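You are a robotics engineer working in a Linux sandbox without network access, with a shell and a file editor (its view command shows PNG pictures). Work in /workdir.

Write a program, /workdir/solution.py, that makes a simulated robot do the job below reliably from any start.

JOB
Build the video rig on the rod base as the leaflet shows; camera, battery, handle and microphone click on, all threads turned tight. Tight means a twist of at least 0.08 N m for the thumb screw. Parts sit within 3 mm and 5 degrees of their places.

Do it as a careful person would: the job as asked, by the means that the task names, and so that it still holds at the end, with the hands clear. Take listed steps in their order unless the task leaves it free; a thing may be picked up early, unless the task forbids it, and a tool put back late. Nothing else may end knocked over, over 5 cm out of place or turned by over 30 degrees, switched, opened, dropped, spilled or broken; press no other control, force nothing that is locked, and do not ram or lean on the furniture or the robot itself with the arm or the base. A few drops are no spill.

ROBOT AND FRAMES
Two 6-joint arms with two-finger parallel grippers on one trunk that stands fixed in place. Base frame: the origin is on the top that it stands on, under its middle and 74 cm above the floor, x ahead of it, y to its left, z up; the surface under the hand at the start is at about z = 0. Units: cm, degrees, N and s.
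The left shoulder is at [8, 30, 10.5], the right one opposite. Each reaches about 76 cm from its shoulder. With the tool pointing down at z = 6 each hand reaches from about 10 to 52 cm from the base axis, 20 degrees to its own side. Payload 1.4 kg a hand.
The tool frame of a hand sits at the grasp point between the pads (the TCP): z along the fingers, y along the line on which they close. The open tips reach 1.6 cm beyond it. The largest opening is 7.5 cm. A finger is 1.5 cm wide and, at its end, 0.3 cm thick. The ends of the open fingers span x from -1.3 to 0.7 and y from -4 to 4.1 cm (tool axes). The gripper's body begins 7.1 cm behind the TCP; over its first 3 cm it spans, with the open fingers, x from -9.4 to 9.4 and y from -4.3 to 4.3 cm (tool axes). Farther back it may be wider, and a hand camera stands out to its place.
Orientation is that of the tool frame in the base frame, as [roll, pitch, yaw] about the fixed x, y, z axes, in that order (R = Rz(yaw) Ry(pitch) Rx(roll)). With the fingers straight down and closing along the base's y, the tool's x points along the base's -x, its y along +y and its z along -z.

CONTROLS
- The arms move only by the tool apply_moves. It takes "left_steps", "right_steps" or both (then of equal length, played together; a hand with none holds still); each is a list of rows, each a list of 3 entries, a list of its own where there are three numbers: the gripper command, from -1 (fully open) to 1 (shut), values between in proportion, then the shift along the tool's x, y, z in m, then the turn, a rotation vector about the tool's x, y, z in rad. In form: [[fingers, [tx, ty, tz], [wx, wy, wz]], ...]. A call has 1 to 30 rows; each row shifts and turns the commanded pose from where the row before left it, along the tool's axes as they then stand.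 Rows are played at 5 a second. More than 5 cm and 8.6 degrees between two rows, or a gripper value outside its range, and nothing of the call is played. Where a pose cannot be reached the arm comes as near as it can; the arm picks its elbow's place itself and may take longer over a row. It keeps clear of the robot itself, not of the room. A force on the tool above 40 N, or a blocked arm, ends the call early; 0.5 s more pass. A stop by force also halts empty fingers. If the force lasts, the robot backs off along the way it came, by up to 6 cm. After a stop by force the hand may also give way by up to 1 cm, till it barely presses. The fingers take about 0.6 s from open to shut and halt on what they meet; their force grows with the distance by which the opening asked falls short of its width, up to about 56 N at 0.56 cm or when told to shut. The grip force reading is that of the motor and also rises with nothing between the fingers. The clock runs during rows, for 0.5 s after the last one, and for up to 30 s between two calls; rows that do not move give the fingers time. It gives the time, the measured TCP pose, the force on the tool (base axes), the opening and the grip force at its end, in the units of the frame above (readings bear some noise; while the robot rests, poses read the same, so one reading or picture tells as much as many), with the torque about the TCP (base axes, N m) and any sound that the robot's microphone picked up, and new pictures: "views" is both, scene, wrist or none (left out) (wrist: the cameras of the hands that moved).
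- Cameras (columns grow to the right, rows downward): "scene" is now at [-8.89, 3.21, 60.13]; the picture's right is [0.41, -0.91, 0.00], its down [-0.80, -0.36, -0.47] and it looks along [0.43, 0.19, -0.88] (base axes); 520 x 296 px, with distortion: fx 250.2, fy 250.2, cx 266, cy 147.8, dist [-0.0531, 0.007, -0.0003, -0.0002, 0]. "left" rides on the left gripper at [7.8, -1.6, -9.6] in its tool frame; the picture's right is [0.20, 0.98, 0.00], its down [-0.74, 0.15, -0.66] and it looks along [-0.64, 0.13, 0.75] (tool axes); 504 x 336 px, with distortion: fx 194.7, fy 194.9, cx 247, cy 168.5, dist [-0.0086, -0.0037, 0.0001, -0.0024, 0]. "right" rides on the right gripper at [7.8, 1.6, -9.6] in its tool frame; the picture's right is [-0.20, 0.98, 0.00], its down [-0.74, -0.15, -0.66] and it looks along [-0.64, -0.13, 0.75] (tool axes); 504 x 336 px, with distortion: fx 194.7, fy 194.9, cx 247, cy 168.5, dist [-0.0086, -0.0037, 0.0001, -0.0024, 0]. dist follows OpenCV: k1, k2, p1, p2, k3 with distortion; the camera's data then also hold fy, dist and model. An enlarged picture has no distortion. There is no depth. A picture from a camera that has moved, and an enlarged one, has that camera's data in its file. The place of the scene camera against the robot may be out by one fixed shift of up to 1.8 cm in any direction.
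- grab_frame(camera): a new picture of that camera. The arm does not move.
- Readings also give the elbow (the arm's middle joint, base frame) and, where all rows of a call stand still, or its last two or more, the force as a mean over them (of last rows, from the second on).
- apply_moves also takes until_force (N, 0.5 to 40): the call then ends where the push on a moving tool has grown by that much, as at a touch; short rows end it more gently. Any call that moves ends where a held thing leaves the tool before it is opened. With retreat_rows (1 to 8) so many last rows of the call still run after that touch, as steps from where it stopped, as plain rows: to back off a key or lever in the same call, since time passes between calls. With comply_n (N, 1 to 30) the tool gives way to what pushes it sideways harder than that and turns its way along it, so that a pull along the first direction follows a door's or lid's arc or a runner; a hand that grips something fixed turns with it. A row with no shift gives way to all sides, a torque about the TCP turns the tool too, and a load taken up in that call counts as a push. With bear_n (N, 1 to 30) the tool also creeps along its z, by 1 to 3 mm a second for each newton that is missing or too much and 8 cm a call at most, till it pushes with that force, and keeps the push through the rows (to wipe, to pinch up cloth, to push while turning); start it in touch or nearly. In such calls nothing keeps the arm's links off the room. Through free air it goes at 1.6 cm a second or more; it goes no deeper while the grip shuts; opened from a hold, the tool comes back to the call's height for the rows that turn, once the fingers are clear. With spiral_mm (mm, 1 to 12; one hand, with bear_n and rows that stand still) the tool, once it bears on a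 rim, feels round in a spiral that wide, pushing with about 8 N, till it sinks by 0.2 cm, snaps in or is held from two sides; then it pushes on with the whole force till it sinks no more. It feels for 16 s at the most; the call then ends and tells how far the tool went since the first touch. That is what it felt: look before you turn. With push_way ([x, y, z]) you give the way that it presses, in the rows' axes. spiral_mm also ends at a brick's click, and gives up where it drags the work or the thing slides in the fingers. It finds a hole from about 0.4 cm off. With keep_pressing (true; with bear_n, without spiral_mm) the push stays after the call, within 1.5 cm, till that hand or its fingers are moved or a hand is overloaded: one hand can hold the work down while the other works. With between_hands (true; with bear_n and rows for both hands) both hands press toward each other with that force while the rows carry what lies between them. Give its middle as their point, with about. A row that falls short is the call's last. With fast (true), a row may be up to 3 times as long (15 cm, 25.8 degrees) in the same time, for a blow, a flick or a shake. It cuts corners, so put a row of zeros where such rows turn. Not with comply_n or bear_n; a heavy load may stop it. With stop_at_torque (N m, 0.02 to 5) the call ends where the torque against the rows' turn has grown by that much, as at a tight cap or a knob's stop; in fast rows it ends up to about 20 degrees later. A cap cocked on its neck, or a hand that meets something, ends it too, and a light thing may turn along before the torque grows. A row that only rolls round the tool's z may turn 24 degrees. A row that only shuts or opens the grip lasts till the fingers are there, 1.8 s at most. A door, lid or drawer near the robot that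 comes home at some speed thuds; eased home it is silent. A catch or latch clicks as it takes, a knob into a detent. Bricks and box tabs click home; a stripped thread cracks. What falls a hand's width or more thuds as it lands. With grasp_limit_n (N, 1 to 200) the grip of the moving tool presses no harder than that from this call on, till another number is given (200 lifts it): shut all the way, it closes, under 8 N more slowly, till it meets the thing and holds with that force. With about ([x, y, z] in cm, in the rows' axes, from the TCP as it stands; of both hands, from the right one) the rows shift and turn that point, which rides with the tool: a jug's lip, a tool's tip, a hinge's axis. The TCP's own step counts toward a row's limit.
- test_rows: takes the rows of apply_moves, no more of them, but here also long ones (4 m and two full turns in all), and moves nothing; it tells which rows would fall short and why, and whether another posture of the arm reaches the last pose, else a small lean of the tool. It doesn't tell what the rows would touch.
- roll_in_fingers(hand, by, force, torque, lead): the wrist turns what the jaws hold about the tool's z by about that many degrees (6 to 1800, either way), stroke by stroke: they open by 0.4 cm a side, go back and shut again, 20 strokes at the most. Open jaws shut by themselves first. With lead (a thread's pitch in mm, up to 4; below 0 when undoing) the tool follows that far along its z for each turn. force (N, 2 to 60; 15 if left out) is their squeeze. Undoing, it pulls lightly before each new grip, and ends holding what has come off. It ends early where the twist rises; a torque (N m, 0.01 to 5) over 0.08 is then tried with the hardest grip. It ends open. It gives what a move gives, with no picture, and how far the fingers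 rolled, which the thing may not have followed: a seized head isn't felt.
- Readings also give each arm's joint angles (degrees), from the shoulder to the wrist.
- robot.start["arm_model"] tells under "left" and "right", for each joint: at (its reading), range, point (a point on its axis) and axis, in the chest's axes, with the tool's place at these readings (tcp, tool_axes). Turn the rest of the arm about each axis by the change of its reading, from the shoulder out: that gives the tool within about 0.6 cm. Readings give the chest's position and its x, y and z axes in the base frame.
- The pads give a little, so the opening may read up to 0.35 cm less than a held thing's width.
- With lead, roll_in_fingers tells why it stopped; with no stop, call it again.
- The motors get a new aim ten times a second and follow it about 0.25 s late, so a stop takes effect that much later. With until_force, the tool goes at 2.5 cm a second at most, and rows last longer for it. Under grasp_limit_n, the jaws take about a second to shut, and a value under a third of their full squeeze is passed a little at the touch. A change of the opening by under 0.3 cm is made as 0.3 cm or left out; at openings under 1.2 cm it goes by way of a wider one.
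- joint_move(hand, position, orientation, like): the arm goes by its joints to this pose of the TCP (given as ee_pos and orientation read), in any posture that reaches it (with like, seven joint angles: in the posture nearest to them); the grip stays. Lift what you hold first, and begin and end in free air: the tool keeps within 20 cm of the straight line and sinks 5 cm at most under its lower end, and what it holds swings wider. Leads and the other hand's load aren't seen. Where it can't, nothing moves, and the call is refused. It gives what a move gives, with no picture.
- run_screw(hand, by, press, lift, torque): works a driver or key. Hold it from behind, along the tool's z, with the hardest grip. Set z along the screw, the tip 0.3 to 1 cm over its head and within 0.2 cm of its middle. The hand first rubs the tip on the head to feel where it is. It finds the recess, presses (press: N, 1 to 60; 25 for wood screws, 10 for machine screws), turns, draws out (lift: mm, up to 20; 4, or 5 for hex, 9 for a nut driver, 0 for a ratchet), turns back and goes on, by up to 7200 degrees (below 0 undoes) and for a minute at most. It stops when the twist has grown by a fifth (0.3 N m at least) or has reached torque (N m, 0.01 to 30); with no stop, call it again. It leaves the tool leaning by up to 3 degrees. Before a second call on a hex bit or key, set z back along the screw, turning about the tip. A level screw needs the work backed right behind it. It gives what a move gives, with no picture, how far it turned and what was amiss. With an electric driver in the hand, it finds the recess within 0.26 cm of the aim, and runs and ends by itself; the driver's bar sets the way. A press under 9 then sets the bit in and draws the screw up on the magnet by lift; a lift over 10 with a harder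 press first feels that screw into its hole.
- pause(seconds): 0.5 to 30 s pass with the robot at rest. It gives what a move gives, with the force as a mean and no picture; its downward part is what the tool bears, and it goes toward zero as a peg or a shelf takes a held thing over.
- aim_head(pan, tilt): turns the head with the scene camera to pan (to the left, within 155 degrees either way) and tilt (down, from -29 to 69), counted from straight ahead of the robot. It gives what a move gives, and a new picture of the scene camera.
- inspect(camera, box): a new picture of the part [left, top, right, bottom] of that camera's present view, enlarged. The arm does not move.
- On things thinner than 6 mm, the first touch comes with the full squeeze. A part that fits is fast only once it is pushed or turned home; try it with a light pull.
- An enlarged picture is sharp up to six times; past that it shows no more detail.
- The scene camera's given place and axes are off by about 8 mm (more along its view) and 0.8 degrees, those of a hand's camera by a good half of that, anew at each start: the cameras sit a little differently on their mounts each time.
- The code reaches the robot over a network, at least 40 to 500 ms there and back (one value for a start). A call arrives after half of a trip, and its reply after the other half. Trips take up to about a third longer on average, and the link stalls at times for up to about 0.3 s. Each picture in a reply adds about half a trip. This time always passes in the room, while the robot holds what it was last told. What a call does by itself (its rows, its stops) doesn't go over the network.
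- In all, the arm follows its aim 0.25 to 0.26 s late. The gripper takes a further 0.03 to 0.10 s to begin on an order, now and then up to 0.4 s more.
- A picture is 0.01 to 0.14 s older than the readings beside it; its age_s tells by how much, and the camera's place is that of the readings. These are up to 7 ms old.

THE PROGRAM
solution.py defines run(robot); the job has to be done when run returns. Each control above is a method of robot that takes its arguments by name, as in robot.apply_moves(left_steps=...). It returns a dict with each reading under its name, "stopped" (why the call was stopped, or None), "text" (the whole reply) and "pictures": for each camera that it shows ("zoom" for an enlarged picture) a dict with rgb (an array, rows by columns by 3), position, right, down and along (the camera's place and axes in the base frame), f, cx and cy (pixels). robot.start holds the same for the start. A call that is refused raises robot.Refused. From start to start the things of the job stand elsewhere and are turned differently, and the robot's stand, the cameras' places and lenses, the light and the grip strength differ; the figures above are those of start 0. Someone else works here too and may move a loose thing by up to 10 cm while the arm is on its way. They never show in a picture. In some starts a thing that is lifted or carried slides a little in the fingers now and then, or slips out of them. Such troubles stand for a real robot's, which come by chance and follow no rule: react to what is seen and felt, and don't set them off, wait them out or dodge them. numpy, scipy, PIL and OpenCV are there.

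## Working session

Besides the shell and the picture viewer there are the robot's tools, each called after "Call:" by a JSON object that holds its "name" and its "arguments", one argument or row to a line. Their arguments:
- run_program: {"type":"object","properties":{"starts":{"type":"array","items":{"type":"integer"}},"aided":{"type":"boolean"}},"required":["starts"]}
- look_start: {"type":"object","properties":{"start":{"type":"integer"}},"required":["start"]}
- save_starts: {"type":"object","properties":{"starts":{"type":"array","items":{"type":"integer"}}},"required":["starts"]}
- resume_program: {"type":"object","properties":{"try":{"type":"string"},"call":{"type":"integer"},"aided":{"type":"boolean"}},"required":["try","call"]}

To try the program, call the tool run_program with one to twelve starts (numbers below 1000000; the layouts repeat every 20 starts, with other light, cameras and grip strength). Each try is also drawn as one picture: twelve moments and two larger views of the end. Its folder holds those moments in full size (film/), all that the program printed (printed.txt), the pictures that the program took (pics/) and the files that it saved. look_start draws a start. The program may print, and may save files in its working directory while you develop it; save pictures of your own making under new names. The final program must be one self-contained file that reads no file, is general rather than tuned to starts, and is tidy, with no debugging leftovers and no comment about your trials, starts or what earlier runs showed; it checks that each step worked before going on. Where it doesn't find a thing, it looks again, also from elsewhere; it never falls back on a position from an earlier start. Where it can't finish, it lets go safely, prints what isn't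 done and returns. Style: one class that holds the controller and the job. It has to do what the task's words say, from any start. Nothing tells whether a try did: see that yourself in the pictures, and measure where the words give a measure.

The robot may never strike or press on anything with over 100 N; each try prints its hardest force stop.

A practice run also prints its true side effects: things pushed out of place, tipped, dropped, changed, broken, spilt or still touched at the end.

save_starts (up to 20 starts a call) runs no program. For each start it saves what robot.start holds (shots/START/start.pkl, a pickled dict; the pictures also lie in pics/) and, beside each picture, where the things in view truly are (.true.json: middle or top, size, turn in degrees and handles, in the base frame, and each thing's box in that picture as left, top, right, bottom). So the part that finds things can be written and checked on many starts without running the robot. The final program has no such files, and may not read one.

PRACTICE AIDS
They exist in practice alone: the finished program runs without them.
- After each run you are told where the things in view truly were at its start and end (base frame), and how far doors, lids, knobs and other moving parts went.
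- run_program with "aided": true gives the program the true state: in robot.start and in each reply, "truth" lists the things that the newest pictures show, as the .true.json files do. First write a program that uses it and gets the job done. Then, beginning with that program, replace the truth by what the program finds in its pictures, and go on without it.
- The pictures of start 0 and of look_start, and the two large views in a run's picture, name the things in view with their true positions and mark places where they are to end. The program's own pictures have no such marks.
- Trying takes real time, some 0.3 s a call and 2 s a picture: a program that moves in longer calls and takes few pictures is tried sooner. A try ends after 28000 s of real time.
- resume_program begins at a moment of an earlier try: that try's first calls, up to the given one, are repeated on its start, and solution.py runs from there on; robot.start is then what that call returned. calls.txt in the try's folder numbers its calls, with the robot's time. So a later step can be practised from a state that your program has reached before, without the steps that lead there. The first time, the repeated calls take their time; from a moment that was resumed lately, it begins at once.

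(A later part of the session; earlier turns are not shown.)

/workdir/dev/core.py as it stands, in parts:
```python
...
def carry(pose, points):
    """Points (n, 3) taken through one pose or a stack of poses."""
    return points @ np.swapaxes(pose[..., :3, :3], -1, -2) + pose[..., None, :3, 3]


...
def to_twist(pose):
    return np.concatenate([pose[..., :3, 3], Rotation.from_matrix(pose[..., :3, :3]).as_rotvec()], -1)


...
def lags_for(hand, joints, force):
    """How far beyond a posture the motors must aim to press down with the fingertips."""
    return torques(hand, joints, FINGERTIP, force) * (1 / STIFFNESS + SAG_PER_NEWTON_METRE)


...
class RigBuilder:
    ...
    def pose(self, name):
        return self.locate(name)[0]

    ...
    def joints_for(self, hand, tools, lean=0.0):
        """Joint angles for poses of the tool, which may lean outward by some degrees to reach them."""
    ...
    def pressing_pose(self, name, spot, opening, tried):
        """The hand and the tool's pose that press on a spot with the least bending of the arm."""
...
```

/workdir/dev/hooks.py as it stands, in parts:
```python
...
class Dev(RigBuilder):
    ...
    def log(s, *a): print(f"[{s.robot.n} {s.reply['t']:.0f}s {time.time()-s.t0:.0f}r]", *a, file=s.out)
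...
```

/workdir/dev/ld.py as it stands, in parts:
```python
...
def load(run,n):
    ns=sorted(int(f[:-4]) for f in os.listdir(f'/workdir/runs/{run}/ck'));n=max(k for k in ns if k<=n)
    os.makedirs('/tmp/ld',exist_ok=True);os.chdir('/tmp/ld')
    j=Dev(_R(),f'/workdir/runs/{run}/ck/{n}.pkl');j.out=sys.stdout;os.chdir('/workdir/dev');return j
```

```bash
cd /workdir; cat src/f_plan.py; cat dev/hooks.py; cat dev/x5.py
```

```text
    # ------------------------------------------------------------ planning

    def price(self, kind, place, grasps):
        """What each hand, spin and grasp costs at a place, going by the arms' reach and the room over the table."""
        tools = place.pose @ kind.spins[:, None] @ grasps.poses
        place.reach, place.room = np.full((2, 2) + tools.shape[:2], np.inf)
        place.checked = False
        for side, hand in enumerate(HANDS):
            spins, which = np.nonzero(tools[..., 2, 2] < place.steepness)
            left = np.full(len(spins), np.inf)
            for back, way, lean in ((0, 0, place.lean), (APPROACH, 0, 2 * place.lean), (0, 1, 2 * place.lean)):
                at = shifted(tools[spins, which] @ frame(-back * Z), way * place.way)
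                middles = carry(inverse(grasps.poses[which]), kind.model.middle[None])[:, 0]
                left = np.minimum(left, leeway_under(hand, self.joints_for(hand, at, lean), middles, 0 if back else kind.weight))
                spins, which, left = spins[left > 0], which[left > 0], left[left > 0]
            short = -leeway(self.joints_for(hand, tools[spins, which])).clip(max=0)
            middles, radii = hand_balls(hand, kind.opening(grasps.widths[which]))
            points = carry(tools[spins, which], middles)
            place.room[side, spins, which] = np.min(points[..., 2] - radii - floor_height(points), 1, initial=0.5)
            place.reach[side, spins, which] = 3 / (left + 3) + 0.5 * (1 + tools[spins, which, 2, 2]) + 0.15 * short + place.cost

    def check_room(self, name, place, grasps, skip):
        """Measure how close the arm comes to all other things at a place."""
        place.checked = True
        for side, hand in enumerate(HANDS):
            spins, which = np.nonzero(np.isfinite(place_costs(place)[side]))
            for first in range(0, len(spins), 60):
                some = spins[first:first + 60], which[first:first + 60]
                tools, widths = place.pose @ self.parts[name].spins[some[0]] @ grasps.poses[some[1]], grasps.widths[some[1]]
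                poses = [tools @ frame(-back * APPROACH * Z) for back in (0, 0.4, 1)]
                poses += [shifted(tools, share * place.way) for share in (0.5, 1)]
                openings = np.concatenate(3 * [self.parts[name].opening(widths)] + 2 * [widths])
                room = self.room(hand, self.joints_for(hand, np.vstack(poses), 2 * place.lean), openings, [name, *skip], None, 0.5, True)
                place.room[side][some] = room.reshape(5, -1).min(0)

    def crowding(self, kind, pose, obstacles, cap):
        """The room between a part at a pose and each obstacle, up to a cap."""
        points = carry(pose, kind.hull)
        return np.array([gaps(model, carry(inverse(at), points), np.zeros(len(points)), cap).min()
                         if np.linalg.norm(carry(at, model.middle[None]) - points[0]) < model.radius + 2 * kind.model.radius + cap
                         else cap for model, at in obstacles])

    def free_places(self, name, final=False):
        """Places on the board and the table, away from the rig, to set a part down; at worst the way it is held."""
        kind, obstacles = self.parts[name], self.obstacles([name]) + [(self.building_room, self.pose("base"))]
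        spots = corners(np.arange(-17, 19, 1.5), np.arange(-33, 47, 1.5), 0)
        radius = min(kind.model.radius, 4.5)
        spots = spots[floor_height(spots, 0.6 * radius + 1) == floor_height(spots, -0.6 * radius - 1)]
        room = np.min([gaps(model, carry(inverse(pose), spots + 1.5 * Z), np.zeros(len(spots)), 12) for model, pose in obstacles], 0)
        if final:
            room[np.linalg.norm(spots - self.pose(name)[:3, 3], axis=1) < 8] = 0
        rests, places = [(down, kind.unsteady * (down @ Z < -0.9)) for down in kind.rests], []
        if self.parents[name] in HANDS:
            rests.append((self.values[name][2, :3], 12.0))
        while room.max() > radius + 1 and len(places) < 300:
            spot = spots[room.argmax()]
            room[np.linalg.norm(spots - spot, axis=1) < 8] = 0
            for (down, cost), yaw in itertools.product(rests, np.radians(np.arange(0, 360, 30))):
                axes = turn(2, yaw) @ Rotation.align_vectors([-Z], [down])[0].as_matrix()
                position = (spot - axes @ kind.model.middle) * [1, 1, 0] + (floor_height(spot) - lowest(kind.model, axes)) * Z
                points = carry(frame(position, axes), kind.hull)
                low = points[points[:, 2] < floor_height(spot) + 1.1]
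                level = all((floor_height(low, rim) == floor_height(spot)).all() for rim in (0.7, -0.7))
                if level and self.crowding(kind, frame(position, axes), obstacles, 1.5).min() >= 1.5:
                    places.append(make_place(frame(position, axes), final=final, cost=cost + 1.5 * (floor_height(spot) == 0)))
        return places

    def seats(self, name):
        """The part's holders that are free."""
        return [make_place(seat, Z, SEAT_DEPTHS[PARTS[name]]) for seat in SEATS.get(PARTS[name], [])
                if PARTS[name] in SEAT_DEPTHS and self.crowding(self.parts[name], seat, self.obstacles([name])[3:], 0.5).min(initial=1) >= 0.5]

    def plan(self, name, goals, skip=()):
        """The cheapest moves that bring a part to one of its goals, with a new grasp on the way where needed."""
        kind, holder = self.parts[name], self.parents[name]
        grasps = SimpleNamespace(poses=kind.grasps, widths=kind.widths, costs=kind.costs + self.mishaps.get(name, 0), pairs={})
        if holder in HANDS:
            grasps.poses = np.vstack([kind.grasps, inverse(self.values[name])[None]])
            grasps.widths, grasps.costs = np.r_[kind.widths, self.opening(holder)], np.r_[grasps.costs, 9]
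        start = make_place(self.pose(name), Z, 2.0, lean=8)
        self.price(kind, start, grasps)
        if holder in HANDS:
            start.reach[:], start.room[:], start.checked = np.inf, 0.5, True
            start.reach[HANDS.index(holder), 0, -1] = -9
        places, best = [start], None
        for more in (lambda: goals + self.seats(name), lambda: self.free_places(name)):
            for place in more():
                self.price(kind, place, grasps)
                places.append(place)
            best = self.cheapest(name, places, grasps, skip)
            if best and best[-1].total < REGRASP * (min(len(best), 2) + 2) or np.isinf(place_costs(start)).all():
                break
        return best

    def cheapest(self, name, places, grasps, skip):
        """The best chain of moves from the first place to a final one; room is checked only where it leads.

        The graph's nodes are the places and then the holds: each grasp in the left hand, then in the right.
        """
        spins, count, size = self.parts[name].spins, len(places), len(grasps.poses)
        final = np.flatnonzero([place.final for place in places])
        costs = np.array([place_costs(place).min(1).ravel() for place in places])
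        taking = np.tile(grasps.costs, 2) + REGRASP
        while len(final):
            at, hold = np.nonzero(np.isfinite(costs))
            back = at > 0
            graph = csr_matrix((np.r_[costs[at, hold] + taking[hold], costs[at, hold][back]],
                                (np.r_[at, count + hold[back]], np.r_[count + hold, at[back]])), (count + 2 * size,) * 2)
            so_far, before = dijkstra(graph, indices=0, return_predecessors=True)
            to_go, after, _ = dijkstra(graph.T, indices=final, return_predecessors=True, min_only=True)
            passing = self.best_handover(name, grasps, so_far[count:], (to_go[count:] + taking), to_go[0])
            if passing is None and np.isinf(to_go[0]):
                break
            chain = [0] if passing is None else [count + passing.giving, count + passing.taking]
            while before[chain[0]] >= 0:
                chain.insert(0, before[chain[0]])
            while after[chain[-1]] >= 0:
                chain.append(after[chain[-1]])
            unchecked = [node for node in chain if node < count and not places[node].checked]
            for node in unchecked:
                self.check_room(name, places[node], grasps, skip)
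                costs[node] = place_costs(places[node]).min(1).ravel()
            if unchecked:
                continue
            moves = []
            for origin, hold, end in zip(chain, chain[1:], chain[2:]):
                if hold >= count:
                    side, which = divmod(hold - count, size)
                    spin = [spins[place_costs(places[node])[side, :, which].argmin()] if node < count else passing.spin
                            for node in (origin, end)]
                    moves.append(SimpleNamespace(hand=HANDS[side], which=which, grasp=spin[0] @ grasps.poses[which],
                                                 width=grasps.widths[which], to=places[end] if end < count else None,
                                                 turn=spin[1] @ inverse(spin[0]), total=passing.total if passing else to_go[0]))
            return moves
        return None

    def best_handover(self, name, grasps, so_far, to_go, bound):
        """The cheapest way to pass a part from hand to hand, if it beats a bound."""
        spins, radius, size = self.parts[name].spins, self.model(name).radius, len(grasps.poses)
        spins = spins[::max(1, len(spins) // 8)]
        offers = []
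        for side in (0, 1):
            gives, takes = (first * size + np.argsort(costs[first * size:][:size])[:120]
                            for first, costs in ((side, so_far), (1 - side, to_go)))
            give, take, spin = (grid.ravel() for grid in np.meshgrid(gives, takes, np.arange(len(spins))))
            facing_each_other = np.einsum("ni,nij,nj->n", grasps.poses[give % size, :3, 2], spins[spin, :3, :3],
                                          grasps.poses[take % size, :3, 2])
            least = so_far[give] + to_go[take] + HANDOVER + 2 * self.fumbles.count(name) + 1.5 * (facing_each_other + 0.5).clip(0)
            offers.append(np.c_[least, give, take, spin][(facing_each_other < 0.5) & (least < bound)])
        offers, best = np.vstack(offers), None
        for least, *key in offers[np.argsort(offers[:, 0])[:6000]]:
            if least > bound - 0.3:
                break
            give, take, spin = key = tuple(map(int, key))
            giver, a, b = HANDS[give // size], grasps.poses[give % size], spins[spin] @ grasps.poses[take % size]
            if key not in grasps.pairs:
                widths = grasps.widths[[give % size, take % size]]
                grasps.pairs[key] = [room_between(giver, (a, b), widths, self.parts[name].opening(widths)), None]
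            room = grasps.pairs[key][0]
            total = least + 0.5 / min(room, 0.8) - 0.625 if room > np.clip(0.12 * radius, 0.25, 0.6) else np.inf
            if total < bound and grasps.pairs[key][1] is None:
                grasps.pairs[key][1] = self.meeting(name, giver, a, b) is not None
            if total < bound and grasps.pairs[key][1]:
                bound, best = total, SimpleNamespace(giving=give, taking=take, spin=spins[spin], total=total)
        return best

    def meeting(self, name, giver, giving, taking):
        """The giver's posture in which the other hand best comes at a part, given both grasps."""
        kind, hands = self.parts[name], (giver, other_hand(giver))
        rng = np.random.default_rng(0)
        axes = Rotation.random(8000, rng).as_matrix()
        middles = carry(self.values["stand"], rng.uniform((17, -18, 15), (45, 18, 33), (len(axes), 3)))
        poses = frame(middles - axes @ kind.model.middle, axes)
        left, backs = np.full(len(poses), np.inf), frame(-np.outer((0, APPROACH, 2.2 * APPROACH), Z))
        for (back, weight), (hand, grasp) in itertools.product(zip(backs[::-1], (0, 0, kind.weight)), zip(hands, (giving, taking))):
            joints = self.joints_for(hand, poses @ grasp @ back)
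            left = np.minimum(left, leeway_under(hand, joints, self.middle(name, inverse(grasp)), weight))
            poses, left = poses[left > 3], left[left > 3]
        costs = 20 / (left + 5) + 0.04 * carry(poses, kind.model.middle[None])[:, 0, 2]
        costs += sum(2 * (np.abs(self.joints_for(hand, poses @ grasp)[:, 0]) - 0.9).clip(0) for hand, grasp in zip(hands, (giving, taking)))
        for pose in poses[np.argsort(costs)[:25]]:
            joints = [self.joints_for(hand, pose @ grasp @ backs) for hand, grasp in zip(hands, (giving, taking))]
            if room_between_arms(hands, joints) > 2 and all(
                    self.room(hand, at, WIDEST, [name], carry(inverse(grasp), kind.hull), 3.5, True).min() >= 3.5
                    for hand, at, grasp in zip(hands, joints, (giving, taking))):
                return joints[0][0]
        return None

    def in_the_way(self, name, goal):
        """The loose parts that a part would run into on its way to a goal."""
        others = [other for other in self.loose() if other != name]
        room = [self.crowding(self.parts[name], shifted(goal.pose, share * goal.way),
                              [(self.model(other), self.pose(other)) for other in others], 1.0) for share in (0, 0.5, 1.1)]
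        return [other for other, least in zip(others, np.min(room, 0)) if least < 0.6]

    def neighbours(self, name, goal):
        """The loose parts that are near a part or its goal, the nearest first."""
        others = [other for other in self.loose() if other != name]
        room = np.min([self.crowding(self.parts[name], pose, [(self.model(other), self.pose(other)) for other in others], 10)
                       for pose in (self.pose(name), goal.pose, shifted(goal.pose, goal.way))], 0)
        return [others[index] for index in np.argsort(room) if room[index] < 10]
import pickle, os, time, sys, glob
np.set_printoptions(suppress=True, linewidth=170, precision=2)
class Tap:
    def __init__(s, robot):
        s.last = robot.start; s.r, s.n, s.log, s.start, s.Refused, s.truth, s.pics = robot, 0, [], robot.start, robot.Refused, {}, 0
        s.keep(robot.start)
    def keep(s, r):
        for t in r.get('truth') or []:
            if 'centre' in t: s.truth.setdefault(t['name'], []).append(t)
    def __getattr__(s, name):
        def call(**k):
            r = getattr(s.r, name)(**k); s.n += 1; s.pics += len(r.get('pictures') or {})
            s.log.append((s.n, name, k, {a: b for a, b in r.items() if a not in ('pictures',)}))
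            s.keep(r); s.last = r
            return r
        return call
def overlay(view, items, label, size=420):
    im = np.uint8(255 * (view.image.clip(0, 255) / 255) ** .7)
    im = cv2.resize(im, None, fx=2, fy=2, interpolation=cv2.INTER_CUBIC)[..., ::-1].copy()
    for px, f in items:
        for p, k in zip(px, f):
            cv2.circle(im, tuple(np.int32(((p + .5) * 2 - .5) * 8)), 10, (255, 255, 0) if k < 0 else (0, 255, 0) if k > .5 else (255, 0, 255), -1, cv2.LINE_AA, 3)
    cv2.putText(im, label[:70], (4, 22), 0, .7, (255, 0, 0), 2, cv2.LINE_AA)
    return im
class Dev(RigBuilder):
    verbose = 1
    def __init__(s, robot, resume=None):
        tap = Tap(robot); os.makedirs('ov', exist_ok=True); os.makedirs('ck', exist_ok=True)
        s.out = open('log.txt', 'w', buffering=1); s.t0 = time.time()
        if resume:
            d = pickle.load(open(resume, 'rb')); tap.n = d.pop('n'); s.refuted = {}; s.__dict__.update(d); s.robot = tap
            s.lenses = {k: dict(v, rgb=np.zeros(v['rgb'], np.uint8)) if isinstance(v['rgb'], tuple) else v for k, v in s.lenses.items()}
            s.kinds = kinds_of_parts(); s.parts = {n: s.kinds[PARTS[n]] for n in s.parts if n != 'base'}
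            s.stand = stand_shape(); s.keep_out = d.get('keep_out') or keep_out_shape(pickle.load(open('/workdir/dev/leaf.pkl', 'rb'))[int(resume.split('start')[1].split('/')[0]) % 20]); s.free_base(); s.troubles = 0
            s.building_room = shape([box(both(7), (-12, 27), (0, 20), "white")], 5)
        else: RigBuilder.__init__(s, tap)
    def log(s, *a): print(f"[{s.robot.n} {s.reply['t']:.0f}s {time.time()-s.t0:.0f}r]", *a, file=s.out)
    def checkpoint(s, tag):
        d = {k: v for k, v in s.__dict__.items() if k not in ('robot', 'kinds', 'bench', 'stand', 'furniture', 'building_room', 'out', 't0', 'quiet', 'trial')}
        d['parts'] = list(s.parts); d['n'] = s.robot.n
        d['lenses'] = {k: dict(v, rgb=np.shape(v['rgb'])) for k, v in s.lenses.items()}; d['reply'] = dict(s.reply, pictures={})
        pickle.dump(d, open(f'ck/{s.robot.n}.pkl', 'wb'))
        if tag: s.log('CHECKPOINT', tag)
    def put(s, name, move):
        s.move, s.name = move, name; s.log('PUT', name, move.hand, move.to.step, to_twist(move.to.pose)); return RigBuilder.put(s, name, move)
    def pick(s, name, move):
        s.move, s.name = move, name; s.log('PICK', name, move.hand, 'w', move.width, 'grasp', move.grasp[:3, 3], move.grasp[:3, 2]); return RigBuilder.pick(s, name, move)
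    def truth(s, word):
        return [(t['centre'], t['yaw'], t['tilt']) for t in s.robot.last.get('truth') or [] if word in t['name']]
    def finish_log(s):
        s.checkpoint('end')
        pickle.dump(s.robot.log, open('calls.pkl', 'wb')); s.log('END pics', s.robot.pics)
    def take(s, *a, **k):
        v = RigBuilder.take(s, *a, **k); v.n = s.robot.n; v.items = []; v.label = f'{v.n} {v.camera}'
        if v.camera in HANDS:
            d = np.linalg.norm(v.given[:3, 3] - (s.tool_reading(v.camera) @ frame((7.8, -1.6 * SIDE[v.camera], -9.6)))[:3, 3])
            if d > .2: s.log(f'  STILL MOVING {d:.2f}')
        return v
    trial = None
    def observe(s, view, name, *a, **k):
        if s.trial is not None:
            fit = RigBuilder.observe(s, view, name, *a, **k); s.trial.append((s.values, view, fit)); return fit
        before = s.relation(name, view.camera + ' camera')[0]
        fit = RigBuilder.observe(s, view, name, *a, **k); s.report(view, name, fit, before); return fit
    def follow(s, views, name, slips, *a, **k):
        before = [s.relation(name, v.camera + ' camera')[0] for v in views]; s.trial = []
        try: seen = RigBuilder.follow(s, views, name, slips, *a, **k)
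        finally: trial, s.trial = s.trial, None
        for v, b in zip(views, before):
            s.report(v, name, next((f for vals, w, f in trial if vals is s.values and w is v), None), b, ' SLIP' * (trial[0][0] is not s.values))
        return seen
    def report(s, view, name, fit, before, note=''):
        after = s.relation(name, view.camera + ' camera')[0]; m = s.model(name)
        d = np.linalg.norm(carry(after, m.middle[None]) - carry(before, m.middle[None]))
        if not hasattr(view, 'items'): view.items = []; view.n = s.robot.n; view.label = ''
        if fit:
            s.log(f'  see {view.camera}:{name} share {fit.share:.2f} n {fit.count} surprise {fit.surprise:.1f} moved {d:.2f}cm {apart(before, after)[1]:.1f}deg' + (f' colour {fit.colour:.2f}' if name in s.parts else '') + note)
            view.items.append((project(view, carry(after, fit.pieces.at)), fit.found))
        else:
            pc = pieces_in_view(view, m, after, s.screen(view.camera, name))
            s.log(f'  see {view.camera}:{name} FAILED n {len(pc.at)}' + note); view.items.append((pc.pixel, np.full(len(pc.at), -1)))
        view.label += f' {name}' + ('' if fit else '!')
        if name not in ('bench',) or 'base' not in s.parts: cv2.imwrite(f'ov/{view.n:04d}.jpg', overlay(view, view.items, view.label))
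    def identify(s, view, name, near, reach):
        ok = RigBuilder.identify(s, view, name, near, reach)
        s.log('identify', name, np.array(near), ok, to_twist(s.pose(name)) if ok else '')
        if not ok: cv2.imwrite(f'ov/{view.n:04d}.jpg', overlay(view, [], f'{view.n} no {name}'))
        return ok
    def set_fingers(s, *a, **k):
        if s.margin < 2: s.checkpoint('')
        s.quiet = True
        try: RigBuilder.set_fingers(s, *a, **k)
        finally: s.quiet = False
    quiet = False
    def push(s, hand, posture, forces):
        RigBuilder.push(s, hand, posture, forces); s.log('  push', forces[-1], s.reply[hand + '_contact_force'], s.pose(hand)[:3, 3], np.degrees(s.lag(hand)))
    def play(s, orders, **o):
        if s.margin < 2 and not s.quiet: s.checkpoint('')
        try: return RigBuilder.play(s, orders, **o)
        finally:
            r = s.reply; extra = s.extra()
            for hand, (rows, aim) in orders.items():
                if s.verbose > 1 or o or extra or not np.any([row[1] for row in rows]): s.log('  play', hand, len(rows), {k: np.round(v, 2).tolist() for k, v in o.items()}, 'lag', np.degrees(s.lag(hand)), 'F', r[hand + '_contact_force'], 'w', r[hand + '_grip_width'], extra)
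    def assume_lag(s, hand, lags):
        d = np.degrees(lags - s.lag(hand)); RigBuilder.assume_lag(s, hand, lags)
        if np.abs(d).max() > 1: s.log('  resync', hand, s.held(hand), d)
    def leave(s, name, move):
        try: RigBuilder.leave(s, name, move)
        finally: s.log('LEFT', name, to_twist(s.pose(name)), 'off', np.array(apart(s.pose(name), s.short_of(move.to, 0))), s.truth(name.rstrip(' 12').split()[-1 if 'filter' not in name else 0]))
    def fit(s, step):
        s.checkpoint('STEP ' + step); RigBuilder.fit(s, step); name = s.placed[step]
        s.log('DONE', step, name, f'error {s.error(name):.2f}', s.truth(name.rstrip(' 12').split()[-1 if 'filter' not in name else 0]))
    def persist(s, action, *arguments):
        def wrapped(*a):
            try: action(*a)
            except (RuntimeError, s.robot.Refused) as e:
                import traceback; s.log('TROUBLE', e, [f.name for f in traceback.extract_tb(e.__traceback__)][1:]); s.checkpoint('trouble'); s.troubles = getattr(s, 'troubles', 0) + 1
                if s.troubles > s.patience: raise SystemError('patience')
                raise
        return RigBuilder.persist(s, wrapped, *arguments)
    patience = 99
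    def recover(s, over):
        s.log('RECOVER', over)
        try: RigBuilder.recover(s, over)
        except (RuntimeError, s.robot.Refused) as e: s.log('TROUBLE IN RECOVER', e); raise
    def forget(s, name): s.log('FORGET', name); RigBuilder.forget(s, name)
    def extra(s): return [l for l in s.reply['text'].split('\n') if not l.startswith(('t:', 'left_', 'right_', 'chest', 'head', 'left joints', 'right joints', 'stops so far'))]
    def advance(s, name, place, gap, *a, **k):
        g = RigBuilder.advance(s, name, place, gap, *a, **k); h = s.parents[name]; t = s.short_of(place, g) @ inverse(s.values[name]); e = s.pose(h) @ inverse(t)
        s.log(f'  advance to {gap:.2f} got {g:.2f} lag', np.degrees(s.lag(h)), 'F', s.reply[h + '_contact_force'], 'side', (s.pose(h) - t)[:3, 3], np.degrees(to_twist(e)[3:])); return g
    def verify(s, name):
        RigBuilder.verify(s, name); s.log('VERIFY', name, name in s.parts, to_twist(s.pose(name)), f'error {s.error(name):.2f}' if name in s.entered else '', s.truth(name.rstrip(' 12').split()[-1 if 'filter' not in name else 0]))
    def look_across(s, name, place):
        s.log('ACROSS', name); RigBuilder.look_across(s, name, place)
    def settle(s, hand, tool, tolerance, points=np.zeros((1, 3)), *a):
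        n = s.robot.n; RigBuilder.settle(s, hand, tool, tolerance, points, *a); e = carry(s.pose(hand), points) - carry(tool, points)
        s.log(f'  settle in {s.robot.n-n}', e.mean(0), f'{np.linalg.norm(e, axis=1).max():.2f}')
    def route(s, hand, goal):
        t = time.time(); p = RigBuilder.route(s, hand, goal); s.log(f'  route {hand} {len(p)} nodes {time.time()-t:.1f}s to', np.degrees(goal).round()); return p
    def plan(s, name, *a, **k):
        t = time.time(); p = RigBuilder.plan(s, name, *a, **k)
        s.log(f'PLAN {name} {time.time()-t:.1f}s', show_plan(s, name, p)); return p
def show_plan(j, name, p):
    if not p: return 'FAIL'
    lean = lambda T: int(np.degrees(np.arccos(-T[2, 2])))
    return f'{lean(j.pose(name) @ p[0].grasp)}>' + ' '.join(m.hand[0] + ('H' if m.to is None else ('' if m.to.final else 'S' if m.to.depth else 'T') + str(lean(m.to.pose @ m.turn @ m.grasp))) for m in p) + f':{p[0].total-REGRASP*len(p):.1f}'
def run(robot):
    import io, traceback
    j=Dev(robot);j.patience=14
    try:
        with contextlib.redirect_stdout(j.out): j.build()
    except BaseException: j.log('CRASH', traceback.format_exc()[-900:])
    finally: j.finish_log()
    print('left', j.steps_left()[:1], 'troubles', getattr(j, 'troubles', 0))
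```

```bash
cd /workdir; cat src/b_arm.py; cat dev/ld.py; cat dev/t25.py; cat dev/dt.sh dev/sm.sh
```

```text
# ---------------------------------------------------------------- the robot's build

HANDS = ("left", "right")
SIDE = {"left": 1, "right": -1}
UPPER_ARM, FOREARM, WRIST_LINK, FOREARM_BEND = 26.4, 25.23, 7.4, np.radians(13.77)
FOREARM_ARCH = np.array([[0], [1.3], [1.2], [0.95], [0.7], [0.47], [0.24]])
WRIST_TO_TCP = np.array([4.4, 0, 16.6])
LOWER = np.radians([-143, -83, 24, -83, -83, -113])
UPPER = np.radians([143, 113, 168, 83, 83, 113])
FRICTION_LAG = np.radians([0.28, 0.25, 0.25, 0.22, 0.2, 0.15])
BACKLASH = np.radians([0.13, 0, 0, 0, 0, 0])
SAG_PER_NEWTON_METRE = np.radians([0, 0.06, 0.06, 0.4, 0.45, 0])
STIFFNESS = np.array([80, 80, 80, 10, 10, 10])
LINK_WEIGHTS = np.array([12.8, 9.8, 4.4, 3.9, 5.4])
GIVE = spread(0.06, 0.12)
WIDEST, EMPTY, MOST_DROOP = 7.5, 0.04, 3.55
FINGERTIP = np.array([0.17, 0, 1.6])

# Sections of a finger: z, then x of its back and front, then y of its inner and outer face.
FINGER = np.array([(1.6, -0.24, 0.59, 0, 0.21), (0.3, -1.46, 0.77, -0.03, 0.38), (-1.2, -2.72, 0.76, 0.04, 0.63),
                   (-4, -5, 0.81, 0.16, 1.74), (-5.5, -10, 0.8, 0.3, 2.4)])


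def other_hand(hand):
    return HANDS[hand == "left"]


def parked(hand):
    return np.radians([120 * SIDE[hand], 25, 65, 55, 0, 0])


def raised(joints):
    """The same swing and roll with the hand held high."""
    return joints * [1, 0, 0, 0, 0, 1] + np.radians([0, 10, 70, 65, 0, 0])


def skeleton(hand, joints):
    """A point on each joint's axis, the axes, and the tool's pose, in the robot's base frame."""
    swing, shoulder, elbow, pitch, yaw, roll = np.moveaxis(joints, -1, 0)
    plane = turn(2, swing)
    points = [np.broadcast_to([6, 30 * SIDE[hand], 10.5], plane.shape[:-1])]
    points.append(points[0] + 2 * plane[..., 0])
    for length, slope in ((UPPER_ARM, shoulder), (FOREARM, shoulder + elbow - FOREARM_BEND),
                          (WRIST_LINK, shoulder + elbow + pitch)):
        link = plane @ turn(1, slope)
        points.append(points[-1] + length * link[..., 2])
    axes = link @ turn(0, yaw) @ turn(2, roll)
    directions = [plane[..., 2]] + 3 * [plane[..., 1]] + [link[..., 0], axes[..., 2]]
    return np.stack(points + points[-1:], -2), np.stack(directions, -2), frame(points[-1] + axes @ WRIST_TO_TCP, axes)


def solve_arm(hand, tool):
    """Joint angles for tool poses in the robot's base frame."""
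    axes = tool[..., :3, :3]
    wrist = tool[..., :3, 3] - axes @ WRIST_TO_TCP - [6, 30 * SIDE[hand], 10.5]
    swing = np.arctan2(wrist[..., 1], wrist[..., 0])
    rest = turn(2, -swing) @ axes
    slope = (np.arctan2(rest[..., 0, 2], rest[..., 2, 2]) + 0.5) % (2 * np.pi) - 0.5
    out = np.hypot(wrist[..., 0], wrist[..., 1]) - 2 - WRIST_LINK * np.sin(slope)
    up = wrist[..., 2] - WRIST_LINK * np.cos(slope)
    bend = np.arccos(np.clip((out ** 2 + up ** 2 - UPPER_ARM ** 2 - FOREARM ** 2) / (2 * UPPER_ARM * FOREARM), -1, 1))
    shoulder = np.arctan2(out, up) - np.arctan2(FOREARM * np.sin(bend), UPPER_ARM + FOREARM * np.cos(bend))
    elbow = bend + FOREARM_BEND
    return np.stack([swing, shoulder, elbow, slope - shoulder - elbow, -np.arcsin(np.clip(rest[..., 1, 2], -1, 1)),
                     np.arctan2(rest[..., 1, 0], rest[..., 1, 1])], -1)


def leeway(joints):
    """Degrees left to the nearest joint limit, or till the wrist comes too near the axis of the swing."""
    slopes = np.cumsum(joints[..., 1:4], -1) - [0, FOREARM_BEND, 0]
    out = np.sin(slopes) @ [UPPER_ARM, FOREARM, WRIST_LINK]
    return np.minimum(np.degrees(np.minimum(joints - LOWER, UPPER - joints).min(-1)), 2 * (out - 9))


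def sag(hand, joints, point, weight):
    """How far the links hang below the motors' readings under their own weight and one at a point of the tool."""
    points, directions, tool = skeleton(hand, joints)
    middles = np.concatenate([(points[..., 1:4, :] + points[..., 2:5, :]) / 2,
                              carry(tool, np.array([(-4.4, 0, -11.6), (-3.4, 0, -6.6), point]))], -2)
    levers = middles[..., None, :, :] - points[..., None, :]
    arms = np.sum(np.cross(levers, -Z) * directions[..., None, :], -1) * np.triu(np.ones((6, 6)), -1)
    return arms @ np.r_[LINK_WEIGHTS, weight] / 100 * SAG_PER_NEWTON_METRE


def torques(hand, joints, point, weight):
    """The torque on each joint from a weight at a point of the tool."""
    points, directions, tool = skeleton(hand, joints)
    return np.cross(directions, carry(tool, point[..., None, :]) - points) @ Z * -weight / 100


def leeway_under(hand, joints, point, weight):
    """The leeway with such a weight, which also ends where it draws the tool too far from the motors' aim."""
    if weight < 1:
        return leeway(joints)
    yielded = torques(hand, joints, point, weight) / STIFFNESS
    droop = apart(skeleton(hand, joints)[2], skeleton(hand, joints - yielded)[2])[0]
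    return np.min([leeway(joints), leeway(joints - yielded), 20 * (MOST_DROOP - droop)], 0)


def lags_for(hand, joints, force):
    """How far beyond a posture the motors must aim to press down with the fingertips."""
    return torques(hand, joints, FINGERTIP, force) * (1 / STIFFNESS + SAG_PER_NEWTON_METRE)


def shortest_way(nodes, free):
    """A chain of postures from the first node to the second; its legs are checked only as they are needed."""
    lengths = np.linalg.norm((nodes[:, None] - nodes) * [1, 1, 0.8, 0.5, 0.5, 0.3], axis=2) + 0.1
    near = lengths <= np.sort(lengths)[:, :12].max(1)
    costs, checked = lengths.copy(), set()
    for attempt in range(300):
        if attempt == 25:
            costs *= near | near.T
        before = dijkstra(costs, indices=1, return_predecessors=True)[1]
        path = [0]
        while before[path[-1]] >= 0:
            path.append(before[path[-1]])
        if path[-1] != 1:
            break
        for a, b in sorted(set(zip(path, path[1:])) - checked):
            if not free(np.linspace(nodes[a], nodes[b], int(40 * lengths[a, b]))).all():
                costs[a, b] = costs[b, a] = 0
                break
            checked.add((a, b))
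        else:
            return nodes[path]
    return None


def fingers_shape(opening):
    """The two fingers as the hand's camera sees them: outlines only."""
    sections = [corners(row[1:3], row[3:] + opening / 2, row[0]) for row in FINGER[:4]]
    solids = [solid(np.vstack(pair) * [1, side, 1], "dark") for side in (1, -1) for pair in zip(sections, sections[1:])]
    for part in solids:
        part.edges = [edge[:4] + (False, 0.0) for edge in part.edges if edge[0][2] != edge[1][2] or edge[0][2] > 1.5]
    return shape(solids, 0.1)


def gripper_balls():
    """Balls that fill the shut gripper: middle, radius, and the shift along y for each cm of opening."""
    balls = []
    for z in (1.47, 1.1, 0.65, 0.1, -0.6, -1.4, -2.3, -3.3, -4.5, -5.7):
        back, front, inner, outer = (np.interp(-z, -FINGER[:, 0], FINGER[:, k]) for k in range(1, 5))
        radius = (outer - inner) / 2 + 0.02
        back -= np.interp(z, (-4.5, -3.3, 1.5), (0.6, 0.8, 0.0))
        for x in np.linspace(back + radius, front - radius, int((front - back) / (0.35 + 1.3 * radius)) + 2):
            balls += [(x, side * (inner + radius), z, radius, side / 2) for side in (1, -1)]
    balls += [(x, y, -7.1, 1.6, 0) for x in (-8.2, -5.6, -3, -0.4) for y in (-3.1, 0, 3.1)]
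    balls += [(-4.4, 0, z, 3.4, 0) for z in (-10.5, -13.5, -16.6)]
    return np.array(balls + [(0.5, 0, -11, 1.4, 0), (3, 0, -11, 1.4, 0), (5.5, 0, -11, 1.6, 0)])


GRIPPER = gripper_balls()


def hand_balls(hand, opening):
    """Middles and radii of the balls of a hand with its camera, in the tool's frame."""
    middles = GRIPPER[:, :3] + np.multiply.outer(opening, GRIPPER[:, 4])[..., None] * Y
    lens = np.broadcast_to([8.3, -1.7 * SIDE[hand], -10.3], middles.shape[:-2] + (1, 3))
    return np.concatenate([middles, lens], -2), np.r_[GRIPPER[:, 3], 2.1]


def arm_balls(hand, joints):
    """Middles and radii of the balls of an arm, from the shoulder out, and the tool's pose."""
    points, directions, tool = skeleton(hand, joints)
    links = [points[..., k, None, :] + np.outer(shares, np.ones(3)) * np.diff(points, axis=-2)[..., k, None, :]
             for k, shares in ((1, np.arange(7) / 7), (2, np.arange(7) / 7), (3, (0, 0.5)))]
    links[1] = links[1] + np.cross(links[1][..., 1:2, :] - links[1][..., :1, :], directions[..., 2:3, :]) * FOREARM_ARCH
    motor = points[..., 4:5, :] - np.array([[4.5], [7.3]]) * directions[..., 4:5, :]
    radii = np.r_[5.5, [4.3] * 6, 5.2, 4.5, [3.4] * 5, 4.2, 4.0, 3.9, 3.9]
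    return np.concatenate(links + [motor], -2), radii, tool


def stand_shape():
    """The post of the head and the feet of the arms."""
    solids = [drum(2, [(0, 7.2), (70, 7.2)], "dark", (-2, 0, 0))]
    for side in (1, -1):
        solids += [box((1.5, 10.5), both(10.5, 30 * side), (0, 2.2), "dark"),
                   drum(2, [(0, 5.5), (7, 5.5)], "dark", (6, 30 * side, 0))]
    return shape(solids, 5)
# load a checkpoint offline: j=load('049_start13',613)
import sys,os,pickle
_src=open('/workdir/dev/core.py').read()+'\n'+open('/workdir/dev/hooks.py').read()
exec(compile(_src,'sol','exec'))
class _R:
    class Refused(Exception): pass
    start=pickle.load(open('/workdir/shots/4/start.pkl','rb'))
def load(run,n):
    ns=sorted(int(f[:-4]) for f in os.listdir(f'/workdir/runs/{run}/ck'));n=max(k for k in ns if k<=n)
    os.makedirs('/tmp/ld',exist_ok=True);os.chdir('/tmp/ld')
    j=Dev(_R(),f'/workdir/runs/{run}/ck/{n}.pkl');j.out=sys.stdout;os.chdir('/workdir/dev');return j
# offline test of the job's planning and routing with ideal motions
from core import *
import os,pickle,time,glob,sys
np.set_printoptions(suppress=True,linewidth=170,precision=2)
db=pickle.load(open('db.pkl','rb'))
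class Fake:
    class Refused(Exception): pass
    def __init__(s,n): s.start=pickle.load(open(f'/workdir/shots/{n}/start.pkl','rb'))
LEAF=pickle.load(open('leaf.pkl','rb'))
KN={'mic':'microphone','slide':'orange'}
lean=lambda T:int(np.degrees(np.arccos(-T[2,2].clip(-1,1))))
class Ideal(RigBuilder):
    def joints(s,h): return s.q[h]
    def opening(s,h): return s.w[h]
    def drive(s,h,path): s.q[h]=path[-1]
    def shake(s,h,path,*a): s.q[h]=path[-1]
    def settle(s,h,tool,*a): s.q[h]=s.joints_for(h,tool)
    def relax(s,*h,**k): pass
    def confirm(s,name): return True
    def regard(s,*a,**k): return True
    def review(s,*a,**k): return True
    def survey(s):
        for h in HANDS:
            if s.held(h) is None: s.park(h)
    def look_around(s): pass
    def set_fingers(s,h,w,**k):
        s.grip[h]=1 if w==0 else 0
        s.w[h]=w if w else s.doing[1].width-.1
    def seize(s,name,move):
        s.txt+=f' {name[:3]}{name[-1] if name[-1] in "12" else ""}:{move.hand[0]}{"H" if s.parents[name] in HANDS else ""}{lean(s.pose(name)@move.grasp)}';RigBuilder.seize(s,name,move)
    def screw_in(s,name,place):
        s.advance(name,place,0,1);s.tight.add(name)
    def advance(s,name,move,gap,*a): return RigBuilder.advance(s,name,move,max(gap,0),*a)
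    def put(s,name,move):
        s.txt+='>'+('' if move.to.step else 'S' if move.to.depth else 'A' if move.to.final else 'T')+str(lean(move.to.pose@move.turn@move.grasp));return RigBuilder.put(s,name,move)
    def push(s,*a): s.snaps=list(PRESS_POINTS).index(s.doing[0])+1;s.q[a[0]]=a[1]
    def persist(s,action,*a):
        def wrapped(*a):
            try: action(*a)
            except RuntimeError as e:
                import traceback;s.txt+=f' !!{e} {[f.name for f in traceback.extract_tb(e.__traceback__)][-4:-1]}'
                raise
        return RigBuilder.persist(s,wrapped,*a)
def make(sid):
    ds=[d for d in db if d['id']==sid]
    j=Ideal.__new__(Ideal);j.q={h:parked(h) for h in HANDS};j.w={h:7.5 for h in HANDS};j.txt='';j.__init__(Fake(3));j.values['stand']=frame(-ds[0]['b']);j.margin=1.5
    j.keep_out=keep_out_shape(LEAF.get(int(sid[9:])%20,frame((25.5,6,0.7),turn(1,np.radians(30.2)))));j.free_base()
    for d in ds:
        k=KN.get(d['kind'],d['kind'])
        if k=='orange': continue
        n=[n for n in j.missing() if PARTS[n]==k][0];j.add(n,'bench',d['pose'],spread(.1,1));j.parts[n]=j.kinds[k];j.ground(n)
    for k in ('green','orange'): j.add(k+' filter','bench',SEATS[k][0],GIVE);j.parts[k+' filter']=j.kinds[k]
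    return j,ds
if __name__=='__main__':
  import io,contextlib
  for sid in sorted({d['id'] for d in db}):
    if sys.argv[1:] and sid[9:] not in sys.argv[1:]: continue
    j,ds=make(sid);t=time.time();miss=j.missing()
    for step in STEPS:
        if not any(PARTS[n]==STEPS[step][0] for n in j.loose()):
            if step=='hood':j.add('hood','base',frame(STEPS[step][2]),GIVE);j.parts['hood']=j.kinds['hood'];j.entered['hood']=SimpleNamespace(to=j.goal(step),turn=np.eye(4));j.placed[step]='hood'
            continue
        with contextlib.redirect_stdout(io.StringIO()):
            if not j.persist(j.fit,step): j.txt+=' FAILED';break
    print('==',sid,ds[0]['b'][:2],miss,j.txt[:900],f'[{time.time()-t:.0f}s]',flush=True)
#!/bin/bash
# usage: dt.sh RUN_startS from to [width]: details
awk -v n=$2 -v m=$3 '{split($1,a,"[");if(a[2]+0>=n&&a[2]+0<=m)print}' /workdir/runs/$1/log.txt | grep -v -E "see [a-z]+:(bench|base) (share|FAILED)|route |CHECKPOINT" | sed -E 's/ +/ /g; s/ [0-9]+s [0-9]+r\]/]/; s/surprise/sur/; s/ off [0-9.]+px//; s/thumb screw/scr/g; s/\[ /[/g; s/ \]/]/g' | cut -c1-${4:-170}
#!/bin/bash
# usage: sm.sh RUN_startS [from] [to] : short story of a run
awk -v n=${2:-0} -v m=${3:-99999} '{split($1,a,"[");if(a[2]+0>=n&&a[2]+0<=m)print}' /workdir/runs/$1/log.txt | grep -E "TROUBLE|FORGET|DONE|PICK|PUT|identify.*True" | sed -E "s/ +/ /g; s/ [0-9]+s [0-9]+r\]/]/; s/'(fit|wrapped|fetch|bring)', //g; s/ grasp \[.*//; s/(PUT.*) \[.*/\1/; s/thumb screw/scr/g; s/(identify [a-z 12]+) \[.*True/\1/; s/the commanded pose is now the measured one//" | cut -c1-150
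```

```bash
cd /workdir/dev; cat > t40.py <<'EOF'
from ld import *
for st in (1,3,12,15,7,14,19):
    run=f'049_start{st}'
    lines=[l for l in open(f'/workdir/runs/{run}/log.txt') if 'LEFT microphone' in l]
    if not lines: print(st,'none');continue
    n=int(lines[-1][1:].split()[0]); j=load(run,n+3)
    if 'microphone' not in j.parts: print(st,'no mic');continue
    print('==',st,j.values['stand'][:3,3],to_twist(j.pose('microphone')))
    for point,opening in (((0,-0.55,3.35),0.9),((0,-0.4,3.45),0.0)):
        try:
            hand,tool=j.pressing_pose('microphone',carry(j.pose('microphone'),np.array([point]))[0],opening,[])
            q=j.joints_for(hand,tool)
            print(opening,hand,'lean',np.degrees(np.arccos(-tool[2,2])).round(),'z',tool[:3,2],'x',tool[:3,0],'q',np.degrees(q).round(),'lags30',np.degrees(lags_for(hand,q,30)))
        except RuntimeError as e: print(opening,e)
EOF
python3 t40.py; cd ..; for s in 1 3; do grep -E "push|snap" runs/049_start$s/log.txt | tail -7 | cut -c1-200; done
```

```text
== 1 [-29.67  -6.66  -0.22] [ 0.08  0.82 17.59 -0.   -0.03  0.01]
0.9 left lean 40.0 z [ 0.09 -0.64 -0.76] x [-0.    0.77 -0.64] q [-33.  -6.  93.  64.  30.  47.] lags30 [ -0.     7.1    7.75  16.78 -10.    -0.39]
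0.0 left lean 28.0 z [ 0.22 -0.41 -0.88] x [-0.91  0.24 -0.34] q [-34.   1.  84.  71.  13. -19.] lags30 [-0.    7.1   7.04 11.69 -9.42  2.59]
== 3 [-29.19   7.88  -0.11] [ 0.    0.85 17.68 -0.   -0.01  0.02]
0.9 right lean 45.0 z [ 0.    0.71 -0.71] x [-0.   -0.71 -0.71] q [ 29.  -5.  93.  67. -39. -53.] lags30 [-0.    6.88  7.4  13.78 14.42 -0.1 ]
0.0 right lean 32.0 z [ 0.17  0.49 -0.85] x [-0.78 -0.45 -0.42] q [ 33.  -0.  85.  70. -19.   3.] lags30 [-0.    7.04  7.05 11.72 10.34 -2.49]
== 12 [-29.84  -1.9   -0.25] [ 0.01  0.85 17.63  0.01 -0.01  0.  ]
0.9 left lean 40.0 z [ 0.   -0.64 -0.77] x [-0.    0.77 -0.64] q [-39.   3.  83.  66.  30.  43.] lags30 [ -0.     7.93   7.59  15.66 -10.64   0.07]
0.0 left lean 32.0 z [ 0.49 -0.19 -0.85] x [-0.24  0.91 -0.34] q [-60.   8.  77.  70. -19.  15.] lags30 [-0.    7.88  7.05 11.76 11.62 -3.05]
== 15 [-28.78   3.06  -0.22] [ 0.07  0.83 17.61 -0.   -0.02 -0.02]
0.9 left lean 35.0 z [ 0.09 -0.57 -0.82] x [-0.    0.82 -0.57] q [-51.  11.  74.  65.  19.  34.] lags30 [-0.    9.    7.8  17.71 -5.4  -0.43]
0.0 right lean 32.0 z [ 0.04  0.52 -0.85] x [-0.64 -0.64 -0.42] q [ 38.   8.  77.  73. -23.  -5.] lags30 [-0.    7.56  6.74  9.43 11.4  -2.53]
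== 7 [-29.58  17.71  -0.29] [ 0.17  0.79 17.6  -0.   -0.06  0.  ]
0.9 left lean 45.0 z [ 0.09 -0.7  -0.7 ] x [-0.    0.71 -0.71] q [-59.  31.  51.  55.  17.  22.] lags30 [-0.   11.87  8.71 25.62 -5.09 -0.38]
0.0 right lean 32.0 z [ 0.31  0.42 -0.85] x [-0.94  0.   -0.34] q [ 12. -12.  96.  72. -20.  12.] lags30 [-0.    5.6   6.88 10.58 12.32 -3.14]
== 14 [-29.86  27.78  -0.12] [ 0.11  0.87 17.63  0.01 -0.06 -0.02]
0.9 no way to press on the microphone
0.0 right lean 36.0 z [ 0.51  0.28 -0.81] x [-0.81  0.47 -0.34] q [-16. -22. 106.  70. -24.  16.] lags30 [-0.    4.69  7.   11.76 14.02 -3.65]
== 19 [-29.69  -2.18   0.05] [ 0.04  0.83 17.65  0.   -0.01 -0.01]
0.9 left lean 35.0 z [ 0.09 -0.57 -0.82] x [-0.    0.82 -0.57] q [-43.   3.  83.  66.  21.  40.] lags30 [-0.    8.    7.71 16.74 -6.35 -0.48]
0.0 left lean 29.0 z [ 0.42 -0.23 -0.88] x [-0.    0.97 -0.26] q [-59.   7.  79.  69. -14.  30.] lags30 [-0.    7.88  7.17 12.61 10.97 -3.13]
[916 2141s 2906r]   push 14.0 [-0.5, -0.2, 12.6] [-0.23  1.08 18.4 ] [-0.1   3.19  2.52  2.41 -1.29  0.31]
[917 2144s 2908r]   push 0.0 [-0.4, 0.3, -1.4] [-0.36  0.82 18.59] [ 0.09  0.05 -0.25  0.25  0.02  0.12]
[996 2316s 3081r]   push 9.0 [-1.0, 0.1, 9.4] [-0.01  1.17 22.4 ] [-0.05  2.01  2.25  5.15 -2.73 -0.18]
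[997 2317s 3083r]   push 14.0 [-1.6, 0.5, 14.0] [-0.14  1.26 22.27] [-0.05  3.07  3.62  7.6  -4.41 -0.25]
[998 2319s 3085r]   play left 6 {} lag [-0.13  3.77  4.49 10.42 -6.06 -0.43] F [0.1, -0.5, 18.7] w 0.9 ['heard: snap']
[998 2319s 3085r]   push 19.0 [0.1, -0.5, 18.7] [-0.12  1.38 21.73] [-0.13  3.77  4.49 10.42 -6.06 -0.43]
[999 2322s 3087r]   push 0.0 [-0.9, -0.2, -0.3] [ 0.07  1.11 22.58] [-0.22 -0.03 -0.04  0.02 -0.17 -0.05]
[853 2298s 2949r]   push 14.0 [0.0, 0.3, 12.4] [-0.15  0.34 18.4 ] [-0.02  3.    2.83  2.29  2.33 -0.67]
[854 2301s 2952r]   push 0.0 [-0.7, -1.0, -0.9] [-0.17  0.45 18.58] [-0.01 -0.19  0.03 -0.08 -0.03 -0.  ]
[958 2580s 3202r]   push 9.0 [-0.3, 0.5, 8.2] [ 0.05 -0.64 22.29] [-0.03  2.    2.17  4.19  3.97  0.17]
[959 2582s 3204r]   push 14.0 [-0.9, 1.1, 13.8] [-0.04 -0.75 22.13] [0.01 2.93 3.5  6.11 6.38 0.23]
[960 2584s 3206r]   play right 6 {} lag [-0.13  3.62  4.66  8.49  8.5  -0.01] F [-0.9, 0.9, 17.6] w 1.04 ['heard: snap']
[960 2584s 3206r]   push 19.0 [-0.9, 0.9, 17.6] [-0.07 -0.7  21.79] [-0.13  3.62  4.66  8.49  8.5  -0.01]
[961 2586s 3209r]   push 0.0 [0.9, 1.7, 0.2] [ 0.13 -0.6  22.45] [ 0.16 -0.07 -0.02 -0.09  0.26  0.03]
```

```bash
cd /workdir/dev; ./dt.sh 049_start13 352 368 200; python3 - <<'EOF'
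import pickle,numpy as np
np.set_printoptions(suppress=True,linewidth=170,precision=2)
for run,ns in (('049_start13',(360,361,362)),('049_start16',(1095,1096,1097))):
    L=pickle.load(open(f'/workdir/runs/{run}/calls.pkl','rb'))
    for n,name,k,r in L:
        if n in ns:
            print(run,n,name,{a:(len(b) if isinstance(b,list) else b) for a,b in k.items()},r.get('stopped'),r.get('left_joint angles'),r.get('right_joint angles'))
            print('   ',[l for l in r['text'].split('\n') if not l.startswith(('t:', 'left_', 'right_', 'chest', 'head', 'left joints', 'right joints'))])
            for a,b in k.items():
                if a.endswith('_steps'): print('   sum',np.sum([x[1] for x in b],0)*100,np.degrees(np.sum([x[2] for x in b],0)),'max',np.degrees(np.abs([x[2] for x in b]).max(0)))
EOF
```

```text
[354] settle in 2 [-0. 0.08 -0.06] 0.10
[355] play left 1 {'grasp_limit_n': 200} lag [-0.05 -0.04 0.02 0.06 -0.03 -0.07] F [-0.3, 1.3, -0.3] w 1.76 []
[359] see left:scr 1 share 1.02 n 53 sur 0.4 moved 0.03cm 0.8deg colour 0.84
[359] see scene:scr 1 FAILED n 5
[359] PLAN scr 1 0.4s 0>l0:0.2
[359] PUT scr 1 left far scr [2.98 7.37 5.2 0. 0. 0.]
[360] play left 24 {} lag [0.6 -0.43 -0.23 1.27 -0.51 -4.06] F [0.9, -0.5, -0.4] w 1.76 ['left hand out of reach, approached as far as the arm can: row 24 (row 24: joint 4 at its end (1 is at the shou
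[360] resync left scr 1 [-0.32 0.18 0.48 -1.05 0.31 3.91]
[361] play left 24 {} lag [-0.91 -3.63 14.15 -12.11 5.35 -91.3] F [0.9, 0.2, 0.3] w 1.76 ['left hand out of reach, approached as far as the arm can: row 1 (row 1: joint 4 at its end (1 is at the shoul
[361] resync left scr 1 [0.63 3.38 -13.9 11.78 -5.15 91.15]
[364] see left:scr 1 share 1.02 n 53 sur 0.5 moved 0.02cm 0.7deg colour 0.88
[364] see scene:scr 1 share 0.95 n 26 sur 1.9 moved 0.02cm 0.8deg colour 0.89
[364] TROUBLE the scr 1 has turned in the fingers ['fit', 'fit', 'fetch', 'bring', 'put', 'put', 'present', 'line_up', 'tool_at']
[364] RECOVER False
[365] play left 1 {'grasp_limit_n': 200} lag [-0.28 -0.24 0.22 -0.31 0.2 -0.15] F [0.9, -1.0, 0.3] w 1.76 []
[368] see left:scr 1 share 1.04 n 52 sur 0.1 moved 0.05cm 0.3deg colour 0.89
[368] see scene:scr 1 share 0.98 n 26 sur 0.6 moved 0.05cm 0.3deg colour 0.88
049_start13 360 apply_moves {'left_steps': 24} None [28.2, 20.6, 0.0, 78.8, 87.6, 94.7, 5.8] [-117.4, 24.1, 0.0, 65.1, 53.1, 90.7, 4.4]
    ['left hand out of reach, approached as far as the arm can: row 24 (row 24: joint 4 at its end (1 is at the shoulder); short by 0.5 cm and 4.0 degrees)']
   sum [  8.05 -12.02  -4.76] [  -1.52    3.92 -118.19] max [0.5  0.26 6.57]
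049_start13 361 apply_moves {'left_steps': 24} None [27.8, 19.5, 0.0, 79.7, 87.5, 95.0, 10.9] [-117.4, 24.1, 0.0, 65.1, 53.1, 90.7, 4.4]
    ['left hand out of reach, approached as far as the arm can: row 1 (row 1: joint 4 at its end (1 is at the shoulder); short by 0.4 cm and 3.0 degrees)']
   sum [ 2.5  -8.28  3.77] [  3.78   3.76 -95.51] max [0.6  0.4  8.12]
049_start13 362 grab_frame {'camera': 'left'} None None None
    ['taken']
049_start16 1095 apply_moves {'right_steps': 30} None [-121.0, 24.7, 0.0, 64.3, 56.2, 89.9, 2.0] [38.1, -28.2, 0.0, 115.8, -37.2, 49.0, -8.4]
    ['stops so far: 3']
   sum [-13.94  -2.93  -7.6 ] [ 13.91 -35.99 -13.77] max [0.53 1.24 0.57]
049_start16 1096 apply_moves {'right_steps': 8} None [-121.0, 24.7, 0.0, 64.3, 56.2, 89.9, 2.0] [34.9, -29.7, 0.0, 112.6, -34.4, 47.0, -5.4]
    ['stops so far: 3']
   sum [-2.05 -1.25 -0.5 ] [0.46 0.41 0.04] max [0.75 0.3  0.14]
049_start16 1097 grab_frame {'camera': 'right'} None None None
    ['taken']
```

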